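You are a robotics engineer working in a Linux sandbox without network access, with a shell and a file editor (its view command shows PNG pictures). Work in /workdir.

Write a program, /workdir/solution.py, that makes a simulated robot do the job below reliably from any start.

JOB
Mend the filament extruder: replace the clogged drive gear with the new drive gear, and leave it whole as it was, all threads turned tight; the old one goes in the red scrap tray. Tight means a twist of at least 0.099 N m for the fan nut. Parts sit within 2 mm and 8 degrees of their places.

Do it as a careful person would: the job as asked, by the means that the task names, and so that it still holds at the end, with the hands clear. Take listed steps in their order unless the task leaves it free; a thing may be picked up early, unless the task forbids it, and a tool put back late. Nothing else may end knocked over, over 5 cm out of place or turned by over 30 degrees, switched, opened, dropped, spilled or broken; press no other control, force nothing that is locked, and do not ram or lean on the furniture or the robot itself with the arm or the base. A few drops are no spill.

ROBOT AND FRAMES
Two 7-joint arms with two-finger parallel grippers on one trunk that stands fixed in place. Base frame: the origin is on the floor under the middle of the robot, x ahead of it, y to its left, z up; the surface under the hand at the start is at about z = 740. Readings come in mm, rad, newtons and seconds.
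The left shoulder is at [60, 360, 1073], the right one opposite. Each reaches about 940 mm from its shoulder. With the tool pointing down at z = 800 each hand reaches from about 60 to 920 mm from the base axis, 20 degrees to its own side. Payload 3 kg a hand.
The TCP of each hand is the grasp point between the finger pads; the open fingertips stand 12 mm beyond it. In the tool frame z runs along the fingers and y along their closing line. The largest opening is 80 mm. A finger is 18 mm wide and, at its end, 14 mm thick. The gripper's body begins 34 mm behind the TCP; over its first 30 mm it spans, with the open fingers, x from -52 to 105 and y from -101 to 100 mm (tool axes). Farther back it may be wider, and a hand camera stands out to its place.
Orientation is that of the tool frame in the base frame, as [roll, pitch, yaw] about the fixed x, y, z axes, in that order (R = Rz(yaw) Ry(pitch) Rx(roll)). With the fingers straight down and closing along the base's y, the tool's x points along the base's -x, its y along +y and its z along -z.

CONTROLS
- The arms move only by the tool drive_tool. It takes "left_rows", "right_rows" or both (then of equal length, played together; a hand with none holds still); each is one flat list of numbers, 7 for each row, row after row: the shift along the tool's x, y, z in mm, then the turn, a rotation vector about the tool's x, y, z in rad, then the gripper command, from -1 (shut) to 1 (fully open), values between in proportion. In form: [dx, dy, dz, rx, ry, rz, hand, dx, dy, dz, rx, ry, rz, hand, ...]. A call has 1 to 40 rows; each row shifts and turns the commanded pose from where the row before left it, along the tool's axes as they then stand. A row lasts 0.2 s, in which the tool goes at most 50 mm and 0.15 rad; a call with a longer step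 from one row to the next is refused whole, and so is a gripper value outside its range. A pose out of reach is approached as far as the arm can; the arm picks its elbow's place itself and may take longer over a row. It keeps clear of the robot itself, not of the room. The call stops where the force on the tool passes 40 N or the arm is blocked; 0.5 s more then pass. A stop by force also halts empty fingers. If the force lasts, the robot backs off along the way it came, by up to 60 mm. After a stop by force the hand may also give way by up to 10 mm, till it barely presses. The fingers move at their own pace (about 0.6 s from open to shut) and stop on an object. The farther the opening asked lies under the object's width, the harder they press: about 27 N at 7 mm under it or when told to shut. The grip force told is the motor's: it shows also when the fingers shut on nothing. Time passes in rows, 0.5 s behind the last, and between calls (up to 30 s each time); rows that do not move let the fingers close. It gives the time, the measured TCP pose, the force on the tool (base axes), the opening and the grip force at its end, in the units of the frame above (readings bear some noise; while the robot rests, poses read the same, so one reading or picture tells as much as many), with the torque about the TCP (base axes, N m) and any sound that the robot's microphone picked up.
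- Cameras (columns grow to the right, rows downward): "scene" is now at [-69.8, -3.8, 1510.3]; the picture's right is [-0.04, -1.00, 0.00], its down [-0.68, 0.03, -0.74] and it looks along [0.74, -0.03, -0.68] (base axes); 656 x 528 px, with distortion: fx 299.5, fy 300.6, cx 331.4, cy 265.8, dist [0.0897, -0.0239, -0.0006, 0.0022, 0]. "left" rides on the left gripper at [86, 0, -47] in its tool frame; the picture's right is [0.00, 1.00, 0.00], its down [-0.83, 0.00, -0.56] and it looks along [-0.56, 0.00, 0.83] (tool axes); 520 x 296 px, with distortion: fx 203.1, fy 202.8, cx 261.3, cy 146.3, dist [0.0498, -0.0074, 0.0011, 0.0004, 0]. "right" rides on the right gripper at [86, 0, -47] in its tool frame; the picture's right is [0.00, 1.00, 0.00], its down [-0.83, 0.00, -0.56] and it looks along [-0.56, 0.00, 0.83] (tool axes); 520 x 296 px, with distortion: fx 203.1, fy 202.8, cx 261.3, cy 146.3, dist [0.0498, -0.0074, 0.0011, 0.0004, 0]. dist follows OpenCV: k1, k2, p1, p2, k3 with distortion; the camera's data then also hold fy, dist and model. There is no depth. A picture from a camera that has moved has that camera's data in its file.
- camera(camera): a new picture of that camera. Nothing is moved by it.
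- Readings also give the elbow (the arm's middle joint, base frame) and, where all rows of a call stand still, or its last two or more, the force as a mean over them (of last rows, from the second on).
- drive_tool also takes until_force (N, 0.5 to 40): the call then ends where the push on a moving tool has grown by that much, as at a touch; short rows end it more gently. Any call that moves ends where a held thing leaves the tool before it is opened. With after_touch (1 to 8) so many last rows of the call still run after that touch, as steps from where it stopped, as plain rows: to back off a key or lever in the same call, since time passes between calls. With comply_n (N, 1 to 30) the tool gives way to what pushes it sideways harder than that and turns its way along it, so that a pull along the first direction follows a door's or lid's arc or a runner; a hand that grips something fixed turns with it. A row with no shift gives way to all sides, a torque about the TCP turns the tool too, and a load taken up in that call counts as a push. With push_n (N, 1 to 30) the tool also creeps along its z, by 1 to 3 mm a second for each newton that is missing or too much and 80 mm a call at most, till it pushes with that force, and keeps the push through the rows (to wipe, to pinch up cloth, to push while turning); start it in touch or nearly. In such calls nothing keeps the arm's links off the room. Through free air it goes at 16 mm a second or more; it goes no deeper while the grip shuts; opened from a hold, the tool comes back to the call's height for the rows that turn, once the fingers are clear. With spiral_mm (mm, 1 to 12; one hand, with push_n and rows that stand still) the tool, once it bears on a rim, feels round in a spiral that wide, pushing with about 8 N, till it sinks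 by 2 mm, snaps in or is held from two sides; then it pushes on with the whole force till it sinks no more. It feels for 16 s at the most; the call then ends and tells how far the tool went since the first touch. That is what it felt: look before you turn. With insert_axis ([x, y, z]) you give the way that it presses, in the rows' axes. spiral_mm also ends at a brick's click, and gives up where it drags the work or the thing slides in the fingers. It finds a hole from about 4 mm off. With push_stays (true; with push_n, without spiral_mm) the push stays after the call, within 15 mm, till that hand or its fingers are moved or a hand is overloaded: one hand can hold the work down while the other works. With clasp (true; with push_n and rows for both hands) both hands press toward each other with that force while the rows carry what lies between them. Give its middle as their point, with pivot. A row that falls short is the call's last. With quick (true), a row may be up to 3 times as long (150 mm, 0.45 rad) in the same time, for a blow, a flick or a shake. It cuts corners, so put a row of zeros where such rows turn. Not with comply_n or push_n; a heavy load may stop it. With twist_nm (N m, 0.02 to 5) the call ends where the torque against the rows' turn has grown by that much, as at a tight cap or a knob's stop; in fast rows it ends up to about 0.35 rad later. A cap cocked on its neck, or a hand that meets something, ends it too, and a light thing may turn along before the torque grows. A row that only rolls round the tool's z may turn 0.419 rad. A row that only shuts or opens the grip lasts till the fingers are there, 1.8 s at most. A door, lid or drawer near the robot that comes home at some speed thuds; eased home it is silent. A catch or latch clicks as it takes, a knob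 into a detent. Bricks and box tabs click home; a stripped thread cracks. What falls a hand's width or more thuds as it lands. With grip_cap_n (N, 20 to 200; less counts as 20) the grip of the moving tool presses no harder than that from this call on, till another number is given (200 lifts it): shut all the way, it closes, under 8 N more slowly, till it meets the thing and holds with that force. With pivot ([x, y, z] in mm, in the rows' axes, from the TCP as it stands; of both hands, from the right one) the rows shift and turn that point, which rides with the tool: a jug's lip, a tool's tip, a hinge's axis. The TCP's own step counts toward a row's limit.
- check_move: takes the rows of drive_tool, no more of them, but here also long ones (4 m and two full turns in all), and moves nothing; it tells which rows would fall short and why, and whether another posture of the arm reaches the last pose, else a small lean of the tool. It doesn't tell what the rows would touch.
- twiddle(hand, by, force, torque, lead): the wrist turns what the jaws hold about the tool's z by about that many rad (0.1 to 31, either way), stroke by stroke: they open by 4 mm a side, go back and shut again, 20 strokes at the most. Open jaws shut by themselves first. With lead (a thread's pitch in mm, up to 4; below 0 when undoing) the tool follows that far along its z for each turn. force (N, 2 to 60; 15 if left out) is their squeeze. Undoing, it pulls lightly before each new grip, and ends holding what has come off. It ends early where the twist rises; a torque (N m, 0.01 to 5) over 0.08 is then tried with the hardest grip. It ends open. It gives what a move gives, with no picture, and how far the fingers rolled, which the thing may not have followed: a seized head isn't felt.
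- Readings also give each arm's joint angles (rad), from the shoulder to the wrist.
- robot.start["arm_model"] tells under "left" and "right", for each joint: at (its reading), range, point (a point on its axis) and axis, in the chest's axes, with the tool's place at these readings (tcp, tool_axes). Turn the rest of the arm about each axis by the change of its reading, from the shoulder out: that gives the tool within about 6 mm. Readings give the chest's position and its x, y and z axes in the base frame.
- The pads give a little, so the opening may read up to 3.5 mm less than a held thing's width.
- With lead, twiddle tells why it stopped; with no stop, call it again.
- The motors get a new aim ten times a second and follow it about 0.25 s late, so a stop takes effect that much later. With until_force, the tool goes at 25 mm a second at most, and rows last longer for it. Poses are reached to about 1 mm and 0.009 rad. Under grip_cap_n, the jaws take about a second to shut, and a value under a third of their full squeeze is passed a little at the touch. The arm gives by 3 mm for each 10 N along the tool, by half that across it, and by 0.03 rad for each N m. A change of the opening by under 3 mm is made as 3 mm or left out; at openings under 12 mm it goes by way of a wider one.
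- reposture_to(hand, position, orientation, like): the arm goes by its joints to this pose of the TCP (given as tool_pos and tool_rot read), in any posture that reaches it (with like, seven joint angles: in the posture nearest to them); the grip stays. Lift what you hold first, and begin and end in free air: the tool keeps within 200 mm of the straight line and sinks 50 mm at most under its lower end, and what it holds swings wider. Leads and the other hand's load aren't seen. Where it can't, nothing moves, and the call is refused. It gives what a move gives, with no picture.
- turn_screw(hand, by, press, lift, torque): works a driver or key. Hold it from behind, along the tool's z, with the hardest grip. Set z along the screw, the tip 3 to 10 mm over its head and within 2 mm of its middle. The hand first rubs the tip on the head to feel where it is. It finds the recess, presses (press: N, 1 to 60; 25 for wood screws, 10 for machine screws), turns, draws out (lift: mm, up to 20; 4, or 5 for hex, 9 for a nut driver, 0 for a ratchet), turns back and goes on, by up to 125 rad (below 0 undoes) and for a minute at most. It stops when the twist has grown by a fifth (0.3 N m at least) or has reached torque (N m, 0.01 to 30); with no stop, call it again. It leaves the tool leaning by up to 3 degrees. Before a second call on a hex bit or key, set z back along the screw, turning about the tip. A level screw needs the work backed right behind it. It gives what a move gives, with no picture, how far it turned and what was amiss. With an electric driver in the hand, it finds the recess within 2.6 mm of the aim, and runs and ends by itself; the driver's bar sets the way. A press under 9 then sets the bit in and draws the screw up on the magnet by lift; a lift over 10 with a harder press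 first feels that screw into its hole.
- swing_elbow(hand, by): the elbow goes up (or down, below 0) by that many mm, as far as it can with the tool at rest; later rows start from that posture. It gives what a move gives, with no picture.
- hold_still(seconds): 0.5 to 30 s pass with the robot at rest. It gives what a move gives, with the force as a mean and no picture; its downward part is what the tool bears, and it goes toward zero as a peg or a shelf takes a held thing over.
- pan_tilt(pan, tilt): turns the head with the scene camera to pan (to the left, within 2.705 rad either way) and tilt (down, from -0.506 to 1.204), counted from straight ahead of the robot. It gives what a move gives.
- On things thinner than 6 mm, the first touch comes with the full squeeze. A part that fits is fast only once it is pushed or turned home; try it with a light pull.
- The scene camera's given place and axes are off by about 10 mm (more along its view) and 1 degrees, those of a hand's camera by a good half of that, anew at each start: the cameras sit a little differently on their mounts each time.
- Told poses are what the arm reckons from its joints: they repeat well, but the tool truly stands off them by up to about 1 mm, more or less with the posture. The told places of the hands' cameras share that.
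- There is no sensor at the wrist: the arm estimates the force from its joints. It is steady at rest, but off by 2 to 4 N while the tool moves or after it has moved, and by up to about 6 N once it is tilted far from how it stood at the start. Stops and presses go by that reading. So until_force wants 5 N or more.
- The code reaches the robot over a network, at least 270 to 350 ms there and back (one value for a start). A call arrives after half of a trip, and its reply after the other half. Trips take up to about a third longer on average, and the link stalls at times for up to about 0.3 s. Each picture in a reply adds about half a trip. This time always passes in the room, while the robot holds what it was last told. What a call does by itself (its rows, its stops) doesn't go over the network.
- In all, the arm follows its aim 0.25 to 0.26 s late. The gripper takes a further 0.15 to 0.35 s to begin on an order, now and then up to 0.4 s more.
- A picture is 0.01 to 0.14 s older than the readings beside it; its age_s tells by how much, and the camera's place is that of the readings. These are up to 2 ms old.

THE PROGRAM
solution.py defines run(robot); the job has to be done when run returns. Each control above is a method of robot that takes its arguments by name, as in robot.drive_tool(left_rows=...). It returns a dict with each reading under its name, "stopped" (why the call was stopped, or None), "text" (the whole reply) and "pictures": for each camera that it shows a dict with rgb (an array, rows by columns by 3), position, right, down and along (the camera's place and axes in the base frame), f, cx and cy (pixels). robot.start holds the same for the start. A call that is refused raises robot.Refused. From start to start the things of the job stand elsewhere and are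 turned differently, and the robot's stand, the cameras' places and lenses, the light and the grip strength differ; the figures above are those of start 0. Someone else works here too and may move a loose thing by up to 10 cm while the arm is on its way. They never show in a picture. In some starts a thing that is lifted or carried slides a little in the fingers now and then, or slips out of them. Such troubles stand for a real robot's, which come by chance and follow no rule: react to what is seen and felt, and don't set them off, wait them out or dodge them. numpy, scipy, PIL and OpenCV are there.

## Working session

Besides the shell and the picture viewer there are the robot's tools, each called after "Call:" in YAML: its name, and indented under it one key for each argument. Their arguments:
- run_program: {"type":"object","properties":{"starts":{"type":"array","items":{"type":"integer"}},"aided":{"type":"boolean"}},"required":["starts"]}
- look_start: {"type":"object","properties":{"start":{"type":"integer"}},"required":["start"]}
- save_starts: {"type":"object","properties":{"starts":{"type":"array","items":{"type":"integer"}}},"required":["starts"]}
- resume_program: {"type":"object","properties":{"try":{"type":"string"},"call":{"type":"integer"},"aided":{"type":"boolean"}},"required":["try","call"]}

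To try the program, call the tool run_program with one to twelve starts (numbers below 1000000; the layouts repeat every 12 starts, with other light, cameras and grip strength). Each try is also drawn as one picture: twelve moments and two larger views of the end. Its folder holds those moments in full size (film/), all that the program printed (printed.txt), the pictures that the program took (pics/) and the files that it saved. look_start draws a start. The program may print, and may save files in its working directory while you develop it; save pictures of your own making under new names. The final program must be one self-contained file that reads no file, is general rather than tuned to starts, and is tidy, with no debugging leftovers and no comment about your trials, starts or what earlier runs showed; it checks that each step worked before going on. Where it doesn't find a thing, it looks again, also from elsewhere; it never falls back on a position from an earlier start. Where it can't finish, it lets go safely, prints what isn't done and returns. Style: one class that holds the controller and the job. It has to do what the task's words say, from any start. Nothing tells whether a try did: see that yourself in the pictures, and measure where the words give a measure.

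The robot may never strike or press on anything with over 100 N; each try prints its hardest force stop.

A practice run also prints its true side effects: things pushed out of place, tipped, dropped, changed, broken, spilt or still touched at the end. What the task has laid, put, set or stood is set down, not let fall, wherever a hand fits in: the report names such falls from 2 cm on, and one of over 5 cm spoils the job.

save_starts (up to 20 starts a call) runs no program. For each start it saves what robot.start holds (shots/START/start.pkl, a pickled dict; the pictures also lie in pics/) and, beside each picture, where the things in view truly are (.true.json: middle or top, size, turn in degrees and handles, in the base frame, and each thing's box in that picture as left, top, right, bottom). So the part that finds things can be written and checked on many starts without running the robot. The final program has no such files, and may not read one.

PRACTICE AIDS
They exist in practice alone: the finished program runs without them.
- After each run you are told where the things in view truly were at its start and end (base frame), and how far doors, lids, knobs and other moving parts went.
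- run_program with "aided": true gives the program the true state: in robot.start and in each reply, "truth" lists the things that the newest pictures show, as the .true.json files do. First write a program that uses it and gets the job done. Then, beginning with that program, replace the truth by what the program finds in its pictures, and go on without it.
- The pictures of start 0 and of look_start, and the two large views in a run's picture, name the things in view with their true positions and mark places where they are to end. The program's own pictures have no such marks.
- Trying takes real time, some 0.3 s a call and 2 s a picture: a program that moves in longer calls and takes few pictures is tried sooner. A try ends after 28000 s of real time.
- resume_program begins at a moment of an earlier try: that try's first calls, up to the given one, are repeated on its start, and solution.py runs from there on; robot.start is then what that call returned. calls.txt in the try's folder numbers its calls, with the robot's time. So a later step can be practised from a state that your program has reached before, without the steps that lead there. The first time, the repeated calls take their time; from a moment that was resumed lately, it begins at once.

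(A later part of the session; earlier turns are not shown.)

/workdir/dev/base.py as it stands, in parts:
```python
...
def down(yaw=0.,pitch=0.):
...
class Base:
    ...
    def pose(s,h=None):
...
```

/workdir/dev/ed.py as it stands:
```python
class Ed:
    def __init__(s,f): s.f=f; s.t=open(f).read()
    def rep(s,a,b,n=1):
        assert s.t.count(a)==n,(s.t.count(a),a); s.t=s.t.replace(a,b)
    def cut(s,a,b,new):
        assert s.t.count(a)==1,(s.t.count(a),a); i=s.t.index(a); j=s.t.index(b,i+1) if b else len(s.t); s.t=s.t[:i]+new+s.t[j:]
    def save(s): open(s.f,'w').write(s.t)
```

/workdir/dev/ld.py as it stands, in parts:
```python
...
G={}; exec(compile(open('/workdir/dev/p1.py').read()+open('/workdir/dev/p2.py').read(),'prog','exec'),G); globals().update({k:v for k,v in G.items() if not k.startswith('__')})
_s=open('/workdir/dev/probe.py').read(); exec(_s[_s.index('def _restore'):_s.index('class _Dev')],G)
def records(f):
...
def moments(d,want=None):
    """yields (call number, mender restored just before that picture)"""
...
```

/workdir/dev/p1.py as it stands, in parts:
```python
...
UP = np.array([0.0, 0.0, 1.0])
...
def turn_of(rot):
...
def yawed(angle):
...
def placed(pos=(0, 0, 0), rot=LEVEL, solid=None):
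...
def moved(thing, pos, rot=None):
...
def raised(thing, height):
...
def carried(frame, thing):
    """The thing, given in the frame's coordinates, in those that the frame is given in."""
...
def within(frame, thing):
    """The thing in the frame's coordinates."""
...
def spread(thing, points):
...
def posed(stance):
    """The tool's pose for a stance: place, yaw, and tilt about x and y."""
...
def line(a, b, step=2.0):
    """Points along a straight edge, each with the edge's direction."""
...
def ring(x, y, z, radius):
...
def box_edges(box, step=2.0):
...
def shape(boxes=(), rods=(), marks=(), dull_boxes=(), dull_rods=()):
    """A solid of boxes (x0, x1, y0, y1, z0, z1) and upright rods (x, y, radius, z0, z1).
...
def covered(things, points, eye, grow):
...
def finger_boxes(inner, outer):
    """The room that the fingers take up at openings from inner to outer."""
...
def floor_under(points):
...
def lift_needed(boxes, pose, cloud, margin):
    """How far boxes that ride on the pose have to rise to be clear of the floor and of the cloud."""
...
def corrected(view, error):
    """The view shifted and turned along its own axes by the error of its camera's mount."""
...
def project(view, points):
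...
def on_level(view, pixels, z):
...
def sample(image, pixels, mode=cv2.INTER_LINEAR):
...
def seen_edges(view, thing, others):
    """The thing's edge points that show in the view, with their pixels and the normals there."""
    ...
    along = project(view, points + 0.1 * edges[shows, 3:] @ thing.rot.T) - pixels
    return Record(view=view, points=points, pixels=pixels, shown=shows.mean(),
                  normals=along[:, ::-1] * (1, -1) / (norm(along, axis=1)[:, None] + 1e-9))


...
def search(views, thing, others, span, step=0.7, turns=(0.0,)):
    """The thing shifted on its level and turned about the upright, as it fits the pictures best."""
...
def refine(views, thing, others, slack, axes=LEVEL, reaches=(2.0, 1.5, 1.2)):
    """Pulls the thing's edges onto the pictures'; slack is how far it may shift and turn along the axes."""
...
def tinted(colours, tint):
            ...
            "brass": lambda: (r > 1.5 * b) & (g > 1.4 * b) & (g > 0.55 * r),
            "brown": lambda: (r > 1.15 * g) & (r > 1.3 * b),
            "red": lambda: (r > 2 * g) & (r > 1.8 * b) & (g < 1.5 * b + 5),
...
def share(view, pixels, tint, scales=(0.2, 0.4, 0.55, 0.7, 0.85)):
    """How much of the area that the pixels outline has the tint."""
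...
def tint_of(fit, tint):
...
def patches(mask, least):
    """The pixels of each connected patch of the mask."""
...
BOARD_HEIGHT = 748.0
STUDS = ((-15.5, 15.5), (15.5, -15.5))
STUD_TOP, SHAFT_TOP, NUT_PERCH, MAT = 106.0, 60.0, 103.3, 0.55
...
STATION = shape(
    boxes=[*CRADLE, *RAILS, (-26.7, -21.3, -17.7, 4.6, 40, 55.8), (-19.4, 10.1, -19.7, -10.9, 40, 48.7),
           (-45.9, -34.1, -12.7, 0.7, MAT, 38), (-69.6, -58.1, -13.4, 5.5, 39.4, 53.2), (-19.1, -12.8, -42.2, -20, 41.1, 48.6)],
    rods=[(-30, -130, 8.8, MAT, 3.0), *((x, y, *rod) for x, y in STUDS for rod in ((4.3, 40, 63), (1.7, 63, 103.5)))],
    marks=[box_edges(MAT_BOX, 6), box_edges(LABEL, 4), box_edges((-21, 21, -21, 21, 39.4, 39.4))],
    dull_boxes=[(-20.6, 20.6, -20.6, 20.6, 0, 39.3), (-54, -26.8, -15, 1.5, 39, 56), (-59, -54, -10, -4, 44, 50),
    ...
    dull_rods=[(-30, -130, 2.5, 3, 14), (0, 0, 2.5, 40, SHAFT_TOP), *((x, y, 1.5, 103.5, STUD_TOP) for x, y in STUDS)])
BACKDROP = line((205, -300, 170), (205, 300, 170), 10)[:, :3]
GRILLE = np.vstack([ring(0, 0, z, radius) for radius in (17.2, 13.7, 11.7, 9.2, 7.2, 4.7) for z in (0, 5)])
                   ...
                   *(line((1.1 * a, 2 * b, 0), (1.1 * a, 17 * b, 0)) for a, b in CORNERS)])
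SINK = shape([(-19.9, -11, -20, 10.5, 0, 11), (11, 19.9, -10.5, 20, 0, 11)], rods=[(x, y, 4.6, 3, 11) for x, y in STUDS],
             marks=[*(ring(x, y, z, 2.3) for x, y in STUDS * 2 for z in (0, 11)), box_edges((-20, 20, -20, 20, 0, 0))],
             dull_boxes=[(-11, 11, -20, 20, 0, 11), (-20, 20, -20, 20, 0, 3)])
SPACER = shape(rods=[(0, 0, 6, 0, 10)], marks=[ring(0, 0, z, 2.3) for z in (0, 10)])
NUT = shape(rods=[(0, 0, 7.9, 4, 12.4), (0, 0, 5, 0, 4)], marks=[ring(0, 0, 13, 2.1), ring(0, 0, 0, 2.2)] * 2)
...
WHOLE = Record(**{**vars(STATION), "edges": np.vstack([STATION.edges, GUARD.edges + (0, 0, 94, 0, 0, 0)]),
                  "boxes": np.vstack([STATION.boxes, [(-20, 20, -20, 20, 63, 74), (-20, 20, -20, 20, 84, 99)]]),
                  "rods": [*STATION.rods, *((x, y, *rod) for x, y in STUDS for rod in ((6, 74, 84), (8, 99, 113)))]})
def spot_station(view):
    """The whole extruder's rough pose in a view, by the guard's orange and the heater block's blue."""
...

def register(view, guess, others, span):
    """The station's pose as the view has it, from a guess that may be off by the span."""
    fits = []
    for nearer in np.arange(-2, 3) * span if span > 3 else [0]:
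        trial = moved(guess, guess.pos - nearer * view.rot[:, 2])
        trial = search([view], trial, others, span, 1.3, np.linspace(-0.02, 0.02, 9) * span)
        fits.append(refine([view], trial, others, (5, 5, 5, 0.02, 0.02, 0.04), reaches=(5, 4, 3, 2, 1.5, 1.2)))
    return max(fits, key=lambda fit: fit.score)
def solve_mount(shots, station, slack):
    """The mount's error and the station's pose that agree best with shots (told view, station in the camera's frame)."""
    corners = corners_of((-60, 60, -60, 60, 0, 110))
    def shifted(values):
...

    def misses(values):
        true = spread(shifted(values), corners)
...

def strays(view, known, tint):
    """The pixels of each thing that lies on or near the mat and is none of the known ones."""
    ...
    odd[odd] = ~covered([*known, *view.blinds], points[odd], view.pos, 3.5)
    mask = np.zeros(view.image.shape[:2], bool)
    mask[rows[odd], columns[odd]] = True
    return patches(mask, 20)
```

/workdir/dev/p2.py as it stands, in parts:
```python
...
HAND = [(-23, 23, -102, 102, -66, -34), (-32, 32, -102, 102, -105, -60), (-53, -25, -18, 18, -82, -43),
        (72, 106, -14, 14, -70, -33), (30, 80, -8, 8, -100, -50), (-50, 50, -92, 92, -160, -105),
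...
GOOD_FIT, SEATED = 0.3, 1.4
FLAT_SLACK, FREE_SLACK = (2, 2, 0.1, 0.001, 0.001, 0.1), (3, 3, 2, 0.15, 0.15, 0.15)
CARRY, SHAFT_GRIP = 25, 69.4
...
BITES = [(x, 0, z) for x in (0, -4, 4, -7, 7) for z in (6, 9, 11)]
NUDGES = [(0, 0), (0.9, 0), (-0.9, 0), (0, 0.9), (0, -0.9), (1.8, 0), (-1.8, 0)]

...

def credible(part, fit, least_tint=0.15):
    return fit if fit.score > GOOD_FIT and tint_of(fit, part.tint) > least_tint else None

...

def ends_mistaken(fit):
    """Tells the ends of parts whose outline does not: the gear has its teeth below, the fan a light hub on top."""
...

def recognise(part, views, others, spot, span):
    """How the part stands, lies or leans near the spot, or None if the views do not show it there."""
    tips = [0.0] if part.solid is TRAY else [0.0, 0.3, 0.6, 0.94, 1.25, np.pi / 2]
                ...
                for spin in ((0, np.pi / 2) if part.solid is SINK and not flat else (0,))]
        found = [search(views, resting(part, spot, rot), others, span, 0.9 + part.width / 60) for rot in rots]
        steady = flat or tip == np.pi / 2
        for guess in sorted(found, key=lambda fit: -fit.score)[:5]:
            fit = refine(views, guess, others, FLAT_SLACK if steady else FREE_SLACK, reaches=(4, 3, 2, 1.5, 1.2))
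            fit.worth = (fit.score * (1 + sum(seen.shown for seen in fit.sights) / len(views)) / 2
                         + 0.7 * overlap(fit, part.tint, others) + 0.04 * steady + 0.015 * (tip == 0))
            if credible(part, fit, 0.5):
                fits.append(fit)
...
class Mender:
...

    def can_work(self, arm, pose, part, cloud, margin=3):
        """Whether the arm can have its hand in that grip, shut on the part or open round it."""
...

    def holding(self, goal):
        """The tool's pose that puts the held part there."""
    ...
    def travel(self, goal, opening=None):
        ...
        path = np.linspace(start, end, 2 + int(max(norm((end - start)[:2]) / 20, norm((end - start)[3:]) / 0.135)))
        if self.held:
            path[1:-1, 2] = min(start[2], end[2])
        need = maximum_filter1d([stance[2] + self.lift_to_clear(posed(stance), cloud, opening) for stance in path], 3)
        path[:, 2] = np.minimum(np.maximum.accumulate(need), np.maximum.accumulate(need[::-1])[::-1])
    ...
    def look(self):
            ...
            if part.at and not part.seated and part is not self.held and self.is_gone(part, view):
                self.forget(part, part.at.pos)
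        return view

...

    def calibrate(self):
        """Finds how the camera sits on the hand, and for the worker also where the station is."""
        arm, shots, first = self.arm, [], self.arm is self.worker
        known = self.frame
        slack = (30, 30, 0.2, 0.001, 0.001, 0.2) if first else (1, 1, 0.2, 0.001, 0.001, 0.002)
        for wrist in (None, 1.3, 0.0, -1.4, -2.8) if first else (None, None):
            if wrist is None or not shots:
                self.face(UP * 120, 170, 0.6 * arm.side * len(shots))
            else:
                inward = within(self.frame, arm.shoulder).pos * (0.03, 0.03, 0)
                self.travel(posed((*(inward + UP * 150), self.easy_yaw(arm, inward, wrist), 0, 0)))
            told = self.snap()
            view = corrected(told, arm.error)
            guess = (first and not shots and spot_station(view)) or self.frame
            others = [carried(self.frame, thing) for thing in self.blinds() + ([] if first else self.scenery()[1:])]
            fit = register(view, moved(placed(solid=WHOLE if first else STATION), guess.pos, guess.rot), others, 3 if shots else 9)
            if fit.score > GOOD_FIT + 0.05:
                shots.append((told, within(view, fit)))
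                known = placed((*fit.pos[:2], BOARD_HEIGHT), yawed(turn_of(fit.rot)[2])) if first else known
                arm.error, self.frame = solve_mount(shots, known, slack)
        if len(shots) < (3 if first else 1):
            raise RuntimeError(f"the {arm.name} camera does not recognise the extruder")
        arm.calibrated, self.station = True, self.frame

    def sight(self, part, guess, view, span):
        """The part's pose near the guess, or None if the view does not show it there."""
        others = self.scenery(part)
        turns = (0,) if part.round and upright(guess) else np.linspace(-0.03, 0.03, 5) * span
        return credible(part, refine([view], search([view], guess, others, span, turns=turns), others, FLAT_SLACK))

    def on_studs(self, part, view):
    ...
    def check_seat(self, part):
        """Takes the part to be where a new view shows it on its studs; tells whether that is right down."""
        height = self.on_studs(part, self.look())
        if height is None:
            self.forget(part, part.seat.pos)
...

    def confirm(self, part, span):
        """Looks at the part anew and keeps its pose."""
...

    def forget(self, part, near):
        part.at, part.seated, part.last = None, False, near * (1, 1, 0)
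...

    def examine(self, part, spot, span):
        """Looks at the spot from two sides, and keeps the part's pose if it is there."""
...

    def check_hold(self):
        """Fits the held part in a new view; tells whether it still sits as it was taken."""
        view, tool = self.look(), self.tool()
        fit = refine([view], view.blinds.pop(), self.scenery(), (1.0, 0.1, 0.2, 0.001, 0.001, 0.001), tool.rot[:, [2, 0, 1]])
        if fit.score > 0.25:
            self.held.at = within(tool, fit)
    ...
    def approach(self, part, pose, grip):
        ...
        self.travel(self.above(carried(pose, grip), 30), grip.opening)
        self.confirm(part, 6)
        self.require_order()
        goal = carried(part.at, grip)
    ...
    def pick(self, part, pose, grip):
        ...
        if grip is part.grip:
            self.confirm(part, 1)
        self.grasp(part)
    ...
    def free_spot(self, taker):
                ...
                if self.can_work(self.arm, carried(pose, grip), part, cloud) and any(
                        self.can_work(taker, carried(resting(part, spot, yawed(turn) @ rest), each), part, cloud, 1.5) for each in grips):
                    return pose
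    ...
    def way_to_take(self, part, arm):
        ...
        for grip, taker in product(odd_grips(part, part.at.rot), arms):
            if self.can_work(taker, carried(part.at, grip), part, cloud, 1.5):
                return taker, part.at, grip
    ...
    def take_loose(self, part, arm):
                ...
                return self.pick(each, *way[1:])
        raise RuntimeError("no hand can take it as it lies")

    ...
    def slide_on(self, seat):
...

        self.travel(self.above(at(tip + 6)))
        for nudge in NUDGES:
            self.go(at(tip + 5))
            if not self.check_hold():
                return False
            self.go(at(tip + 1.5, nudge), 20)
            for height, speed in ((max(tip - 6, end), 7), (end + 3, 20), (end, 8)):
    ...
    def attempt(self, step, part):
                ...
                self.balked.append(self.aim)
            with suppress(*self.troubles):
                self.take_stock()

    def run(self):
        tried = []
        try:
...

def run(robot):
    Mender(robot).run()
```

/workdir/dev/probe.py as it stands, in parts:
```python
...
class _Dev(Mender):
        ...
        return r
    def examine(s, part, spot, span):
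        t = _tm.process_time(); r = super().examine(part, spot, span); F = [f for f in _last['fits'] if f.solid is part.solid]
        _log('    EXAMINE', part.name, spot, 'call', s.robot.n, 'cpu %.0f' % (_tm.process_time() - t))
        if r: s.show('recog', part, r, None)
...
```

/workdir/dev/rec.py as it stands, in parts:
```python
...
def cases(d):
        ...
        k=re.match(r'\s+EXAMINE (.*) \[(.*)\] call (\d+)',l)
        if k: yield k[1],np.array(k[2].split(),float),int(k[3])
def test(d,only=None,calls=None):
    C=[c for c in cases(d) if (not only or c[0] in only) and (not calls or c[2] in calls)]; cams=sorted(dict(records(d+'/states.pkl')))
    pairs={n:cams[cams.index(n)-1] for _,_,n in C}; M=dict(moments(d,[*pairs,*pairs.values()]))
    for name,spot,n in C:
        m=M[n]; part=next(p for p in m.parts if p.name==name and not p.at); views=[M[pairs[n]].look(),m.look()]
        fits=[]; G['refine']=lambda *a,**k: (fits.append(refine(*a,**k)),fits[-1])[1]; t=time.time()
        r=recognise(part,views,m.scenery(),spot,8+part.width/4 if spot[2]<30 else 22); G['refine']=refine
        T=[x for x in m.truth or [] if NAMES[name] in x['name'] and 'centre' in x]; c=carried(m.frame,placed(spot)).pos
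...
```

```bash
cd /workdir/dev; python - <<'E'
from ed import Ed
e=Ed('p1.py')
e.cut('SINK = shape(','SPACER = ','''FINS = [((19.9, -10.5, 3), (19.9, -10.5, 11), (19.9, 20, 11), (19.9, 20, 0)), ((11, -10.5, 11), (11, 20, 11))]
SINK = shape(rods=[(x, y, 4.6, 3, 11) for x, y in STUDS],
             marks=[*(ring(x, y, z, 2.3) for x, y in STUDS * 2 for z in (0, 11)), box_edges((-20, 20, -20, 20, 0, 0)),
                    *(line(a, b) * (s, s, 1, s, s, 1) for fin in FINS for a, b in zip(fin, fin[1:]) for s in (1, -1))],
             dull_boxes=[(-19.9, 11, -20, 10.5, 0, 11), (-11, 19.9, -10.5, 20, 0, 11), (-20, 20, -20, 20, 0, 3)])
''')
e.rep('''"brown": lambda: (r > 1.15 * g) & (r > 1.3 * b),''','''"brown": lambda: (r > 1.1 * g) & (g > 1.15 * b) & (r < 2.1 * g),''')
e.rep('''    mask = np.zeros(view.image.shape[:2], bool)
    mask[rows[odd], columns[odd]] = True
    return patches(mask, 20)''','''    mask = np.zeros(view.image.shape[:2], np.uint8)
    mask[rows[odd], columns[odd]] = 1
    for pixel in seen_edges(view, placed(solid=RIM), []).pixels:
        cv2.circle(mask, pixel.round().astype(int), 4, 0, -1)
    return patches(mask, 20)''')
e.rep('''BACKDROP = ''','''RIM = shape([(-110, 190, -260, 260, -8, 0)])
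BACKDROP = ''')
e.rep('''def register(view, guess, others, span):
    """The station's pose as the view has it, from a guess that may be off by the span."""
    fits = []
    for nearer in np.arange(-2, 3) * span if span > 3 else [0]:
        trial = moved(guess, guess.pos - nearer * view.rot[:, 2])
        trial = search([view], trial, others, span, 1.3, np.linspace(-0.02, 0.02, 9) * span)
''','''def register(view, guess, others):
    """The station's pose as the view has it, from a rough guess."""
    fits = []
    for nearer in (-18, -9, 0, 9, 18):
        trial = moved(guess, guess.pos - nearer * view.rot[:, 2])
        trial = search([view], trial, others, 10, 1.3, np.linspace(-0.18, 0.18, 9))
''')
e.rep('''    """The mount's error and the station's pose that agree best with shots (told view, station in the camera's frame)."""''',
'''    """The mount's error and the station's pose that agree best with the shots, and how far each shot is off.

    A shot is a told view with the station's pose in the camera's frame.
    """''')
e.cut('    def misses(values):','def strays','''    def gaps(values):
        true = spread(shifted(values), corners)
        return np.array([spread(carried(corrected(view, values[:6]), seen), corners) - true for view, seen in shots])

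    scale = np.r_[5, 5, 12, 0.015, 0.015, 0.015, slack]
    best = least_squares(lambda values: np.r_[gaps(values).ravel(), values / scale], np.zeros(12), x_scale=scale, loss="soft_l1").x
    return best[:6], shifted(best), norm(gaps(best), axis=2).mean(1)


''')
e.rep("shown=shows.mean(),","shown=shows.sum() / max(len(shows), 1),")
e.save()

e=Ed('p2.py')
e.rep("(2, 2, 0.1, 0.001, 0.001, 0.1), (3,","(2, 2, 0.001, 0.001, 0.001, 0.1), (3,")
e.rep('''NUDGES =''','''WIDE_REACHES = (4, 3, 2, 1.5, 1.2)
NUDGES =''')
e.rep('''def credible(part, fit, least_tint=0.15):
    return fit if fit.score > GOOD_FIT and tint_of(fit, part.tint) > least_tint else None''','''def credible(part, fit):
    return fit if fit.score > GOOD_FIT and tint_of(fit, part.tint) > 0.12 else None''')
e.rep('''def recognise(part, views, others, spot, span):
    """How the part stands, lies or leans near the spot, or None if the views do not show it there."""''','''def recognise(part, views, others, spot, span, slant):
    """How the part stands, lies or leans near the spot, or None if the views do not show it there.

    The spot was seen along a slanting line, and shifts by the slant for each mm that the part's middle is higher.
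    """''')
e.rep('''        found = [search(views, resting(part, spot, rot), others, span, 0.9 + part.width / 60) for rot in rots]
''','''        guesses = [resting(part, spot + slant * np.ptp(part.solid.cloud @ rot[2]) / 2, rot) for rot in rots]
        found = [search(views, guess, others, span, 0.9 + part.width / 60) for guess in guesses]
''')
e.rep("FLAT_SLACK if steady else FREE_SLACK, reaches=(4, 3, 2, 1.5, 1.2))","FLAT_SLACK if steady else FREE_SLACK, reaches=WIDE_REACHES)")
e.rep("if credible(part, fit, 0.5):","if credible(part, fit) and fit.worth > 0.68:")
e.cut('    def can_work(','    def holding','''    def can_work(self, arm, pose, part, cloud, rough=False):
        """Whether the arm can have its hand in that grip, shut on the part or open round it; unless rough, in sight of it."""
        return (self.overreach(arm, pose) < 0 and self.wrist_allows(arm, pose)
                and not any(norm((pose.pos - bad.pos)[:2]) < 9 and norm(turn_of(pose.rot.T @ bad.rot)) < 0.3 for bad in self.balked)
                and lift_needed(HAND + finger_boxes(pose.width, pose.opening), pose, cloud, 1.5 if rough else 3) <= 0
                and (rough or not covered(self.scenery(part), pose.pos[None] - UP * 8, spread(raised(pose, 15), CAMERA), 3)[0]))

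''')
e.rep("each), part, cloud, 1.5) for each in grips)","each), part, cloud, True) for each in grips)")
e.rep("carried(part.at, grip), part, cloud, 1.5):","carried(part.at, grip), part, cloud, rough=True):")
e.cut('    def calibrate(','    def sight(','''    def calibrate(self):
        """Finds how the camera sits on the hand, and for the worker also where the station is."""
        arm, first, known, shots = self.arm, self.arm is self.worker, self.frame, []
        slack = (30, 30, 0.2, 0.001, 0.001, 0.2) if first else (1, 1, 0.2, 0.001, 0.001, 0.002)
        # A shot is taken either from beside the station or from over it, with the wrist at some angle.
        plan = [(0, None), (100 * arm.side, None)]
        plan += [(-100 * arm.side, None), (0, 1.3), (0, 0.0), (0, -1.4), (0, -2.8)] if first else []
        for aside, wrist in plan * 2:
            if wrist is None:
                self.face(np.array([0, aside, 120]), 170, 0)
            else:
                inward = within(self.frame, arm.shoulder).pos * (0.03, 0.03, 0)
                self.travel(posed((*(inward + UP * 150), self.easy_yaw(arm, inward, wrist), 0, 0)))
            told = self.snap()
            view = corrected(told, arm.error)
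            guess = (first and not shots and spot_station(view)) or self.frame
            others = [carried(self.frame, thing) for thing in self.blinds() + ([] if first else self.scenery()[1:])]
            fit = register(view, moved(placed(solid=WHOLE if first else STATION), guess.pos, guess.rot), others)
            if fit.score > 0.4:
                shots.append((told, within(view, fit)))
                known = placed((*fit.pos[:2], BOARD_HEIGHT), yawed(turn_of(fit.rot)[2])) if first else known
                arm.error, self.frame, gaps = solve_mount(shots, known, slack)
                if len(shots) >= len(plan) and gaps.max() < 2:
                    arm.calibrated, self.station = True, self.frame
                    return
                if len(shots) >= len(plan):
                    shots.pop(gaps.argmax())
        raise RuntimeError(f"the {arm.name} camera does not recognise the extruder")

''')
e.rep('''        """Takes the part to be where a new view shows it on its studs; tells whether that is right down."""
''','''        """Takes the part to be where a new view shows it on its studs; tells whether that is right down."""
        self.face(part.seat.pos + UP * (part.height + 6), 110, self.present_stance()[3])
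''')
e.cut('    def confirm(','    def forget','''    def confirm(self, part, span, rough=False):
        """Looks at the part anew and keeps its pose; if rough, it is enough that the part is not seen to be gone."""
        known, frame, loose = part.at, self.frame, not threaded(part)
        view = self.look()
        if loose:
            place = within(self.frame, carried(frame, known)).pos
            part.at = self.sight(part, moved(known, (*place[:2], known.pos[2])), view, span) or (part.at if rough else None)
        if not part.at:
            self.forget(part, known.pos)
            raise RuntimeError(f"the {part.name} is not where it was")

''')
e.cut('    def examine(','    def check_hold','''    def examine(self, part, spot, span, slant=np.zeros(3)):
        """Looks at the spot from two sides, and keeps the part's pose if it is there."""
        views, middle = [], spot + slant * (part.height + part.width) / 4
        for yaw in (-0.8, 0.8):
            self.face(middle, 115 + part.width / 2, self.easy_yaw(self.arm, middle, 0) + yaw)
            views.append(self.look())
        part.at = recognise(part, views, self.scenery(), spot, span, slant)
        return part.at

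    def sweep(self, part, target, distance, yaw):
        """Examines the likeliest of the unknown things round the target."""
        self.face(np.array(target, float), distance, yaw)
        view = self.look()
        odd = [(share(view, pixels, part.tint), on_level(view, pixels, 0).mean(0))
               for pixels in strays(view, self.scenery(), part.tint)]
        for likeness, spot in sorted(odd, key=lambda each: -each[0])[:3]:
            slant = (view.pos - spot) * (1, 1, 0) / view.pos[2]
            spot[2] = floor_under(spot + slant * part.height / 2)
            if likeness > 0.1 and self.examine(part, spot + slant * spot[2], 8 + part.width / 4, slant):
                return True
        return False

    def find(self, part):
        """Searches on the studs if it was lost there, near its last place, all over the mat, in the tray and on the extruder."""
        if part.seat and norm(part.last) < 40:
            self.check_seat(part)
        sweeps = [(part.last, 220, 0), *(((0, y, 0), 300, yaw) for yaw in (0, -1.2, 1.2) for y in (130, -130))]
        top = max([40, *(each.seat.pos[2] + each.height for each in self.stack if each.seated and not each.round)])
        if not (part.at or any(self.sweep(part, *sweep) for sweep in sweeps)
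                or (self.tray.at and self.examine(part, self.tray.at.pos + UP * 4, 42 - part.width / 2))
                or self.examine(part, UP * top, 22)):
            raise RuntimeError(f"the {part.name} is nowhere to be seen")

''')
e.rep('''        fit = refine([view], view.blinds.pop(), self.scenery(), (1.0, 0.1, 0.2, 0.001, 0.001, 0.001), tool.rot[:, [2, 0, 1]])
''','''        fit = refine([view], view.blinds.pop(), self.scenery(), (0.1, 0.2, 1.5, 0.001, 0.001, 0.001), tool.rot, WIDE_REACHES)
''')
e.rep("        self.confirm(part, 6)\n        self.require_order()","        self.confirm(part, 6, rough=grip is not part.grip)\n        self.require_order()")
e.rep("self.confirm(part, 1)","self.confirm(part, 2)")
e.rep('''        raise RuntimeError("no hand can take it as it lies")''','''        self.forget(part, part.at.pos)
        raise RuntimeError("no hand can take it as it lies")''')
e.rep('''        self.travel(self.above(at(tip + 6)))
        for nudge in NUDGES:
            self.go(at(tip + 5))
            if not self.check_hold():
                return False
''','''        self.travel(self.above(at(STUD_TOP + 6)))
        for nudge in NUDGES:
            self.go(at(STUD_TOP + 5))
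            if not self.check_hold():
                return False
            if tip < STUD_TOP:
                self.go(at(tip + 5))
                self.look()
''')
e.rep("        self.go(at(tip + 5))\n        return False","        self.go(at(STUD_TOP + 5))\n        return False")
e.rep('''            if self.held:
                self.set_down(self.free_spot(self.arm))
        self.go_home()''','''            with suppress(*self.troubles):
                if self.held:
                    self.lay_aside()
        with suppress(*self.troubles):
            self.go_home()''')
e.save()
E
grep -n "in_tray\|SEATED\|set_down(self.free_spot" p2.py
```

```text
14:GOOD_FIT, SEATED = 0.3, 1.4
404:        fits = [fit for fit in fits if credible(part, fit) and (part.solid is not SPACER or fit.pos[2] < part.seat.pos[2] + SEATED)]
413:        elif height < SEATED:
433:    def in_tray(self, pos):
642:                self.set_down(self.free_spot(arm if plain else self.arm))
683:        self.set_down(self.free_spot(self.worker))
709:            self.set_down(self.free_spot(self.worker))
737:        if not old.at or old is self.held or not self.in_tray(old.at.pos):
```

```bash
cd /workdir/dev; python - <<'E'
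from ed import Ed
e=Ed('p2.py')
e.cut('    def run(self):','def run(robot)','''    def mend(self):
        tried = []
        self.find_station()
        while self.steps_left():
            step, part = self.steps_left()[0]
            tried.append((step, id(part)))
            if tried.count(tried[-1]) > TRIES:
                raise RuntimeError(f"the {part.name} keeps failing")
            self.attempt(step, part)
        print("The extruder is mended.")

    def give_up(self, trouble):
        left = ", ".join(f"{step.__name__.replace('_', ' ')} {part.name}" for step, part in self.steps_left())
        print(f"Giving up: {trouble}. Not done: {left}.")
        self.parts = [part for part in self.parts if part.at]
        if self.held:
            self.set_down(self.free_spot(self.arm))

    def run(self):
        try:
            self.mend()
        except self.troubles as trouble:
            with suppress(*self.troubles):
                self.give_up(trouble)
        with suppress(*self.troubles):
            self.go_home()


''')
e.save()
e=Ed('probe.py')
e.rep("def examine(s, part, spot, span):\n        t = _tm.process_time(); r = super().examine(part, spot, span);","def examine(s, part, spot, span, slant=np.zeros(3)):\n        t = _tm.process_time(); r = super().examine(part, spot, span, slant);")
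e.rep("'cpu %.0f' % (_tm.process_time() - t))","'cpu %.0f' % (_tm.process_time() - t), 'span', span, 'slant', *slant.round(3), 'worth %.2f' % (r.worth if r else 0))")
e.save()
e=Ed('rec.py')
e.rep("if k: yield k[1],np.array(k[2].split(),float),int(k[3])","if k: x=re.search(r'span (\\S+) slant (\\S+ \\S+ \\S+)',l); yield k[1],(np.array(k[2].split(),float),x and float(x[1]),np.array(x[2].split(),float) if x else np.zeros(3)),int(k[3])")
e.rep("for name,spot,n in C:","for name,(spot,span,slant),n in C:")
e.rep("spot,8+part.width/4 if spot[2]<30 else 22)","spot,span or (8+part.width/4 if spot[2]<30 else 22),slant)")
e.save()
E
cat > t7.py <<'E'
import warnings,glob; warnings.simplefilter('ignore')
from rec import *
def rough(fit,z0,z1,f):
    radius, total = 5.9, 0
    for seen in fit.sights:
        eye = within(fit, seen.view).pos
        angles = np.arctan2(eye[1], eye[0]) + np.linspace(-1, 1, 25)
        skin = np.array([[(radius * np.cos(a), radius * np.sin(a), z) for a in angles] for z in np.arange(z0, z1 + 0.1)])
        light = sample(np.log(seen.view.image[..., 0] + 20), project(seen.view, spread(fit, skin)), cv2.INTER_CUBIC)
        total += f(light)
    return total
F=[lambda l:abs(np.diff(l,2,axis=0)).mean(), lambda l:np.median(abs(np.diff(l,2,axis=0))), lambda l:abs(np.diff(l,2,axis=1)).mean(), lambda l:abs(np.diff(np.diff(l,axis=0),axis=1)).mean()]
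for d in sorted(glob.glob('../runs/01[6789]*'))[int(sys.argv[1])::2]:
    C=[c for c in cases(d) if 'gear' in c[0] and c[1][0][2]<30]; cams=sorted(dict(records(d+'/states.pkl')))
    pairs={n:cams[cams.index(n)-1] for _,_,n in C}; M=dict(moments(d,[*pairs,*pairs.values()]))
    for name,(spot,span,slant),n in C:
        m=M[n]; part=next(p for p in m.parts if p.name==name); views=[M[pairs[n]].look(),m.look()]
        G['ends_mistaken']=lambda f:False
        r=recognise(part,views,m.scenery(),spot,11,slant)
        T=[x for x in m.truth or [] if NAMES[name] in x['name'] and 'centre' in x]
        if not r: print(d[-11:],n,name,'none'); continue
        print(d[-11:],n,name[:3],T and T[0]['tilt'],'z %.2f w %.2f t %.2f'%(r.rot[2,2],r.worth,tint_of(r,part.tint)),[np.array([rough(r,21-b,21-a,f)/rough(r,a,b,f) for f in F]) for a,b in ((2,9),(4,10))],flush=True)
E
python t7.py 0 > /tmp/c0.txt 2>&1 & python t7.py 1 > /tmp/c1.txt 2>&1; wait; sort -k4,4n /tmp/c0.txt /tmp/c1.txt | sed 's/array//g'
```

```text
017_start20 123 new 0 z 1.00 w 1.07 t 0.90 [([0.76, 0.75, 0.44, 0.65], dtype=float32), ([0.66, 0.68, 0.45, 0.63], dtype=float32)]
019_start31 23 new 0 z 1.00 w 1.21 t 0.96 [([0.54, 0.6 , 0.73, 0.59], dtype=float32), ([0.65, 0.62, 0.87, 0.7 ], dtype=float32)]
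019_start31 270 clo 0 z 1.00 w 1.26 t 0.96 [([0.55, 0.61, 0.3 , 0.49], dtype=float32), ([0.65, 0.75, 0.41, 0.63], dtype=float32)]
019_start32 23 new 0 z 1.00 w 1.13 t 0.79 [([1.95, 1.41, 0.74, 1.22], dtype=float32), ([0.85, 0.88, 0.56, 0.88], dtype=float32)]
019_start32 332 new 0 z 1.00 w 1.17 t 0.91 [([1.42, 1.56, 0.75, 1.05], dtype=float32), ([1.26, 1.76, 0.95, 1.09], dtype=float32)]
019_start33 23 new 0 z 1.00 w 1.19 t 0.95 [([0.94, 1.07, 0.55, 0.76], dtype=float32), ([1.66, 1.63, 0.73, 1.18], dtype=float32)]
019_start33 255 clo 0 z 1.00 w 1.10 t 0.90 [([0.55, 0.6 , 0.43, 0.48], dtype=float32), ([0.62, 0.64, 0.49, 0.57], dtype=float32)]
019_start34 23 new 0 z 1.00 w 1.10 t 0.89 [([0.77, 0.64, 0.46, 0.64], dtype=float32), ([0.87, 0.77, 0.62, 0.79], dtype=float32)]
019_start35 23 new 0 z 1.00 w 0.80 t 0.65 [([0.91, 0.69, 2.11, 1.75], dtype=float32), ([0.93, 0.73, 1.87, 1.38], dtype=float32)]
019_start36 23 new 0 z 1.00 w 1.19 t 0.93 [([0.55, 0.47, 0.73, 0.63], dtype=float32), ([0.83, 0.78, 0.76, 0.71], dtype=float32)]
019_start37 23 new 0 z 1.00 w 1.21 t 0.83 [([0.99, 0.82, 0.5 , 0.64], dtype=float32), ([0.76, 0.74, 0.47, 0.61], dtype=float32)]
019_start37 99 new 0 z -0.00 w 0.77 t 0.91 [([0.96, 0.43, 0.36, 0.68], dtype=float32), ([1.14, 0.6 , 0.43, 0.69], dtype=float32)]
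019_start38 23 new 0 z 1.00 w 1.13 t 0.93 [([0.94, 0.99, 1.26, 0.96], dtype=float32), ([1.4 , 1.48, 1.08, 0.86], dtype=float32)]
019_start38 239 clo 0 z 1.00 w 1.15 t 0.99 [([0.48, 0.37, 0.4 , 0.5 ], dtype=float32), ([0.73, 0.65, 0.46, 0.61], dtype=float32)]
019_start39 23 new 0 z 1.00 w 1.18 t 0.89 [([1.2 , 1.21, 0.83, 0.94], dtype=float32), ([1.23, 1.25, 0.82, 0.95], dtype=float32)]
019_start39 254 clogged gear none
019_start40 23 new 0 z 1.00 w 1.10 t 0.91 [([0.55, 0.58, 0.64, 0.65], dtype=float32), ([0.9 , 0.84, 0.67, 0.71], dtype=float32)]
019_start41 23 new 0 z 1.00 w 1.09 t 0.88 [([0.82, 0.72, 0.8 , 0.82], dtype=float32), ([1.2 , 1.1 , 0.84, 0.88], dtype=float32)]
019_start42 23 new 0 z 1.00 w 1.11 t 0.87 [([0.63, 0.74, 0.47, 0.56], dtype=float32), ([0.77, 0.84, 0.59, 0.72], dtype=float32)]
019_start42 257 new 0 z 1.00 w 1.19 t 0.87 [([1.27, 1.49, 0.72, 0.89], dtype=float32), ([1.43, 1.98, 0.75, 0.9 ], dtype=float32)]
017_start20 105 new 90 z 0.00 w 1.09 t 0.99 [([2.71, 2.64, 1.18, 1.95], dtype=float32), ([2.38, 1.99, 1.04, 1.73], dtype=float32)]
019_start31 252 clo 90 z 0.00 w 1.01 t 0.97 [([0.29, 0.31, 0.17, 0.4 ], dtype=float32), ([0.42, 0.33, 0.25, 0.44], dtype=float32)]
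019_start32 314 new 90 z -0.00 w 1.02 t 0.99 [([0.54, 0.48, 0.98, 0.79], dtype=float32), ([0.38, 0.42, 1.09, 0.68], dtype=float32)]
```

```bash
cd /workdir/dev; awk '/INJECT fan nut/{c++} c==1' ../runs/019_start37/log.txt | grep -vE "^  [0-9]+ t|look" | head -24 | cut -c1-190; tail -48 ../runs/019_start37/log.txt | head -12 | cut -c1-190; python ld.py ../runs/019_start37 95,97,99 1 2>/dev/null
```

```text
INJECT fan nut at [-18.85  25.72 128.4 ] lean 0.00
PRINT fan nut: it slipped out of the fingers
STEP find fan nut call 79 t 173.6 cpu 10
    GONE new gear pos [-29.11  91.61  -0.04] axis [0. 0. 1.] yaw 0.00 score 0.03 n 79 tint 0.09 TRUE d [-7.1  8.3 -0.3] yaw 178.0 tilt 0 z [748.0, 769.0]
    NOSEAT fan nut pos [-15.46  15.39  97.61] axis [ 0. -0.  1.] yaw 0.00 score 0.13 n 75 tint 0.21 TRUE d [ 30.1 -31.5   1.2] yaw -90.0 tilt 0 z [847.0, 860.0]
    EXAMINE fan nut [-32.34 101.91   0.  ] call 87 cpu 6
      other fan nut pos [-30.11 104.15   9.84] axis [ 0.85  0.53 -0.01] yaw 2.13 score 0.31 n 210 tint 0.33 TRUE d [105.8  63.9  -1.6] yaw -147.0 tilt 90 z [746.0, 765.0]
      other fan nut pos [-36.7  100.81   3.  ] axis [-0.07  0.01  1.  ] yaw -2.03 score 0.30 n 149 tint 0.83 TRUE d [118.1  70.5  -1. ] yaw -147.0 tilt 90 z [746.0, 765.0]
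    EXAMINE fan nut [-32.77  98.38   0.  ] call 93 cpu 6
    recog fan nut pos [-35.39 100.06   1.7 ] axis [-0.09  0.07  0.99] yaw -2.28 score 0.30 n 148 tint 0.83 TRUE d [117.3  70.8   0.4] yaw -147.0 tilt 90 z [746.0, 765.0]
      other fan nut pos [-40.38  96.94   7.86] axis [ 0.94  0.33 -0.  ] yaw 1.91 score 0.29 n 208 tint 0.85 TRUE d [115.9  72.3   0.4] yaw -147.0 tilt 90 z [746.0, 765.0]
      other fan nut pos [-37.54 106.75   7.86] axis [ 0.5  -0.87 -0.  ] yaw 0.52 score 0.29 n 196 tint 0.83 TRUE d [115.8  69.9   0.4] yaw -147.0 tilt 90 z [746.0, 765.0]
STEP find new gear call 93 t 204.8 cpu 23
    EXAMINE new gear [ 73.1  168.99   0.  ] call 99 cpu 3
    recog new gear pos [ 78.69 177.25   5.83] axis [ 0.48 -0.88 -0.  ] yaw 0.50 score 0.32 n 158 tint 0.90 TRUE d [-119.3  -68.8    4.4] yaw 178.0 tilt 0 z [748.0, 769.0]
      other new gear pos [ 83.47 176.98   3.49] axis [ 0.01 -0.76  0.65] yaw -0.00 score 0.32 n 158 tint 0.37 TRUE d [-119.3  -69.8   -0.1] yaw 178.0 tilt 0 z [748.0, 769.0]
      other new gear pos [ 83.53 176.93   3.43] axis [ 0.02 -0.76  0.64] yaw 0.01 score 0.32 n 159 tint 0.37 TRUE d [-119.4  -69.6    0.1] yaw 178.0 tilt 0 z [748.0, 769.0]
STEP take_off fan nut call 99 t 221.2 cpu 26
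    252 look [0.38 0.22 0.25] [ 0.02  0.12 -0.46] score 0.78 n 90
    sight clogged gear pos [ -80.14 -140.54    0.  ] axis [0. 0. 1.] yaw 0.00 score 0.62 n 79 tint 0.99 TRUE d [-0.5 -0.7 -0.6] yaw -141.0 tilt 0 z [748.0, 769.0]
  253 t550 use.go_home.travel l [421.2, 400.0, 1020.3] F [0.9, -0.9, 0.4] g 20.2 0.1 q7 -0.148 
  254 t557 calibrate.face.travel r [737.5, 19.1, 961.3] F [-1.0, -3.3, 1.2] g 79.9 0.0 q7 0.548 
  256 t561 calibrate.face.travel r [735.3, 22.4, 962.6] F [0.9, -1.6, -0.1] g 79.9 0.1 q7 1.124 
CAL right [ 2.73  1.69 11.2 ] [-1.59  6.92  5.28] [764.34  29.75 748.25] [ 0.24 -0.15 -1.65] [0.41 0.39 0.55 0.55 0.38 0.62]
  258 t565 pick.approach.travel r [683.7, -110.8, 807.4] F [-1.4, -2.1, 1.5] g 20.0 0.0 q7 1.508 
    GONE clogged gear pos [ -80.13 -140.55    0.  ] axis [0. 0. 1.] yaw 0.39 score 0.02 n 79 tint 0.00 TRUE d [35.1 64.1 -0.7] yaw -145.0 tilt 0 z [748.0, 769.0]
    259 look [ 0.04 -0.42  0.06] [ 0.55  1.25 -0.59] score 0.73 n 87
Traceback (most recent call last):
  File "solution.py", line 1351, in run
    try: (_experiment(m) if '_experiment' in globals() else m.run())
```

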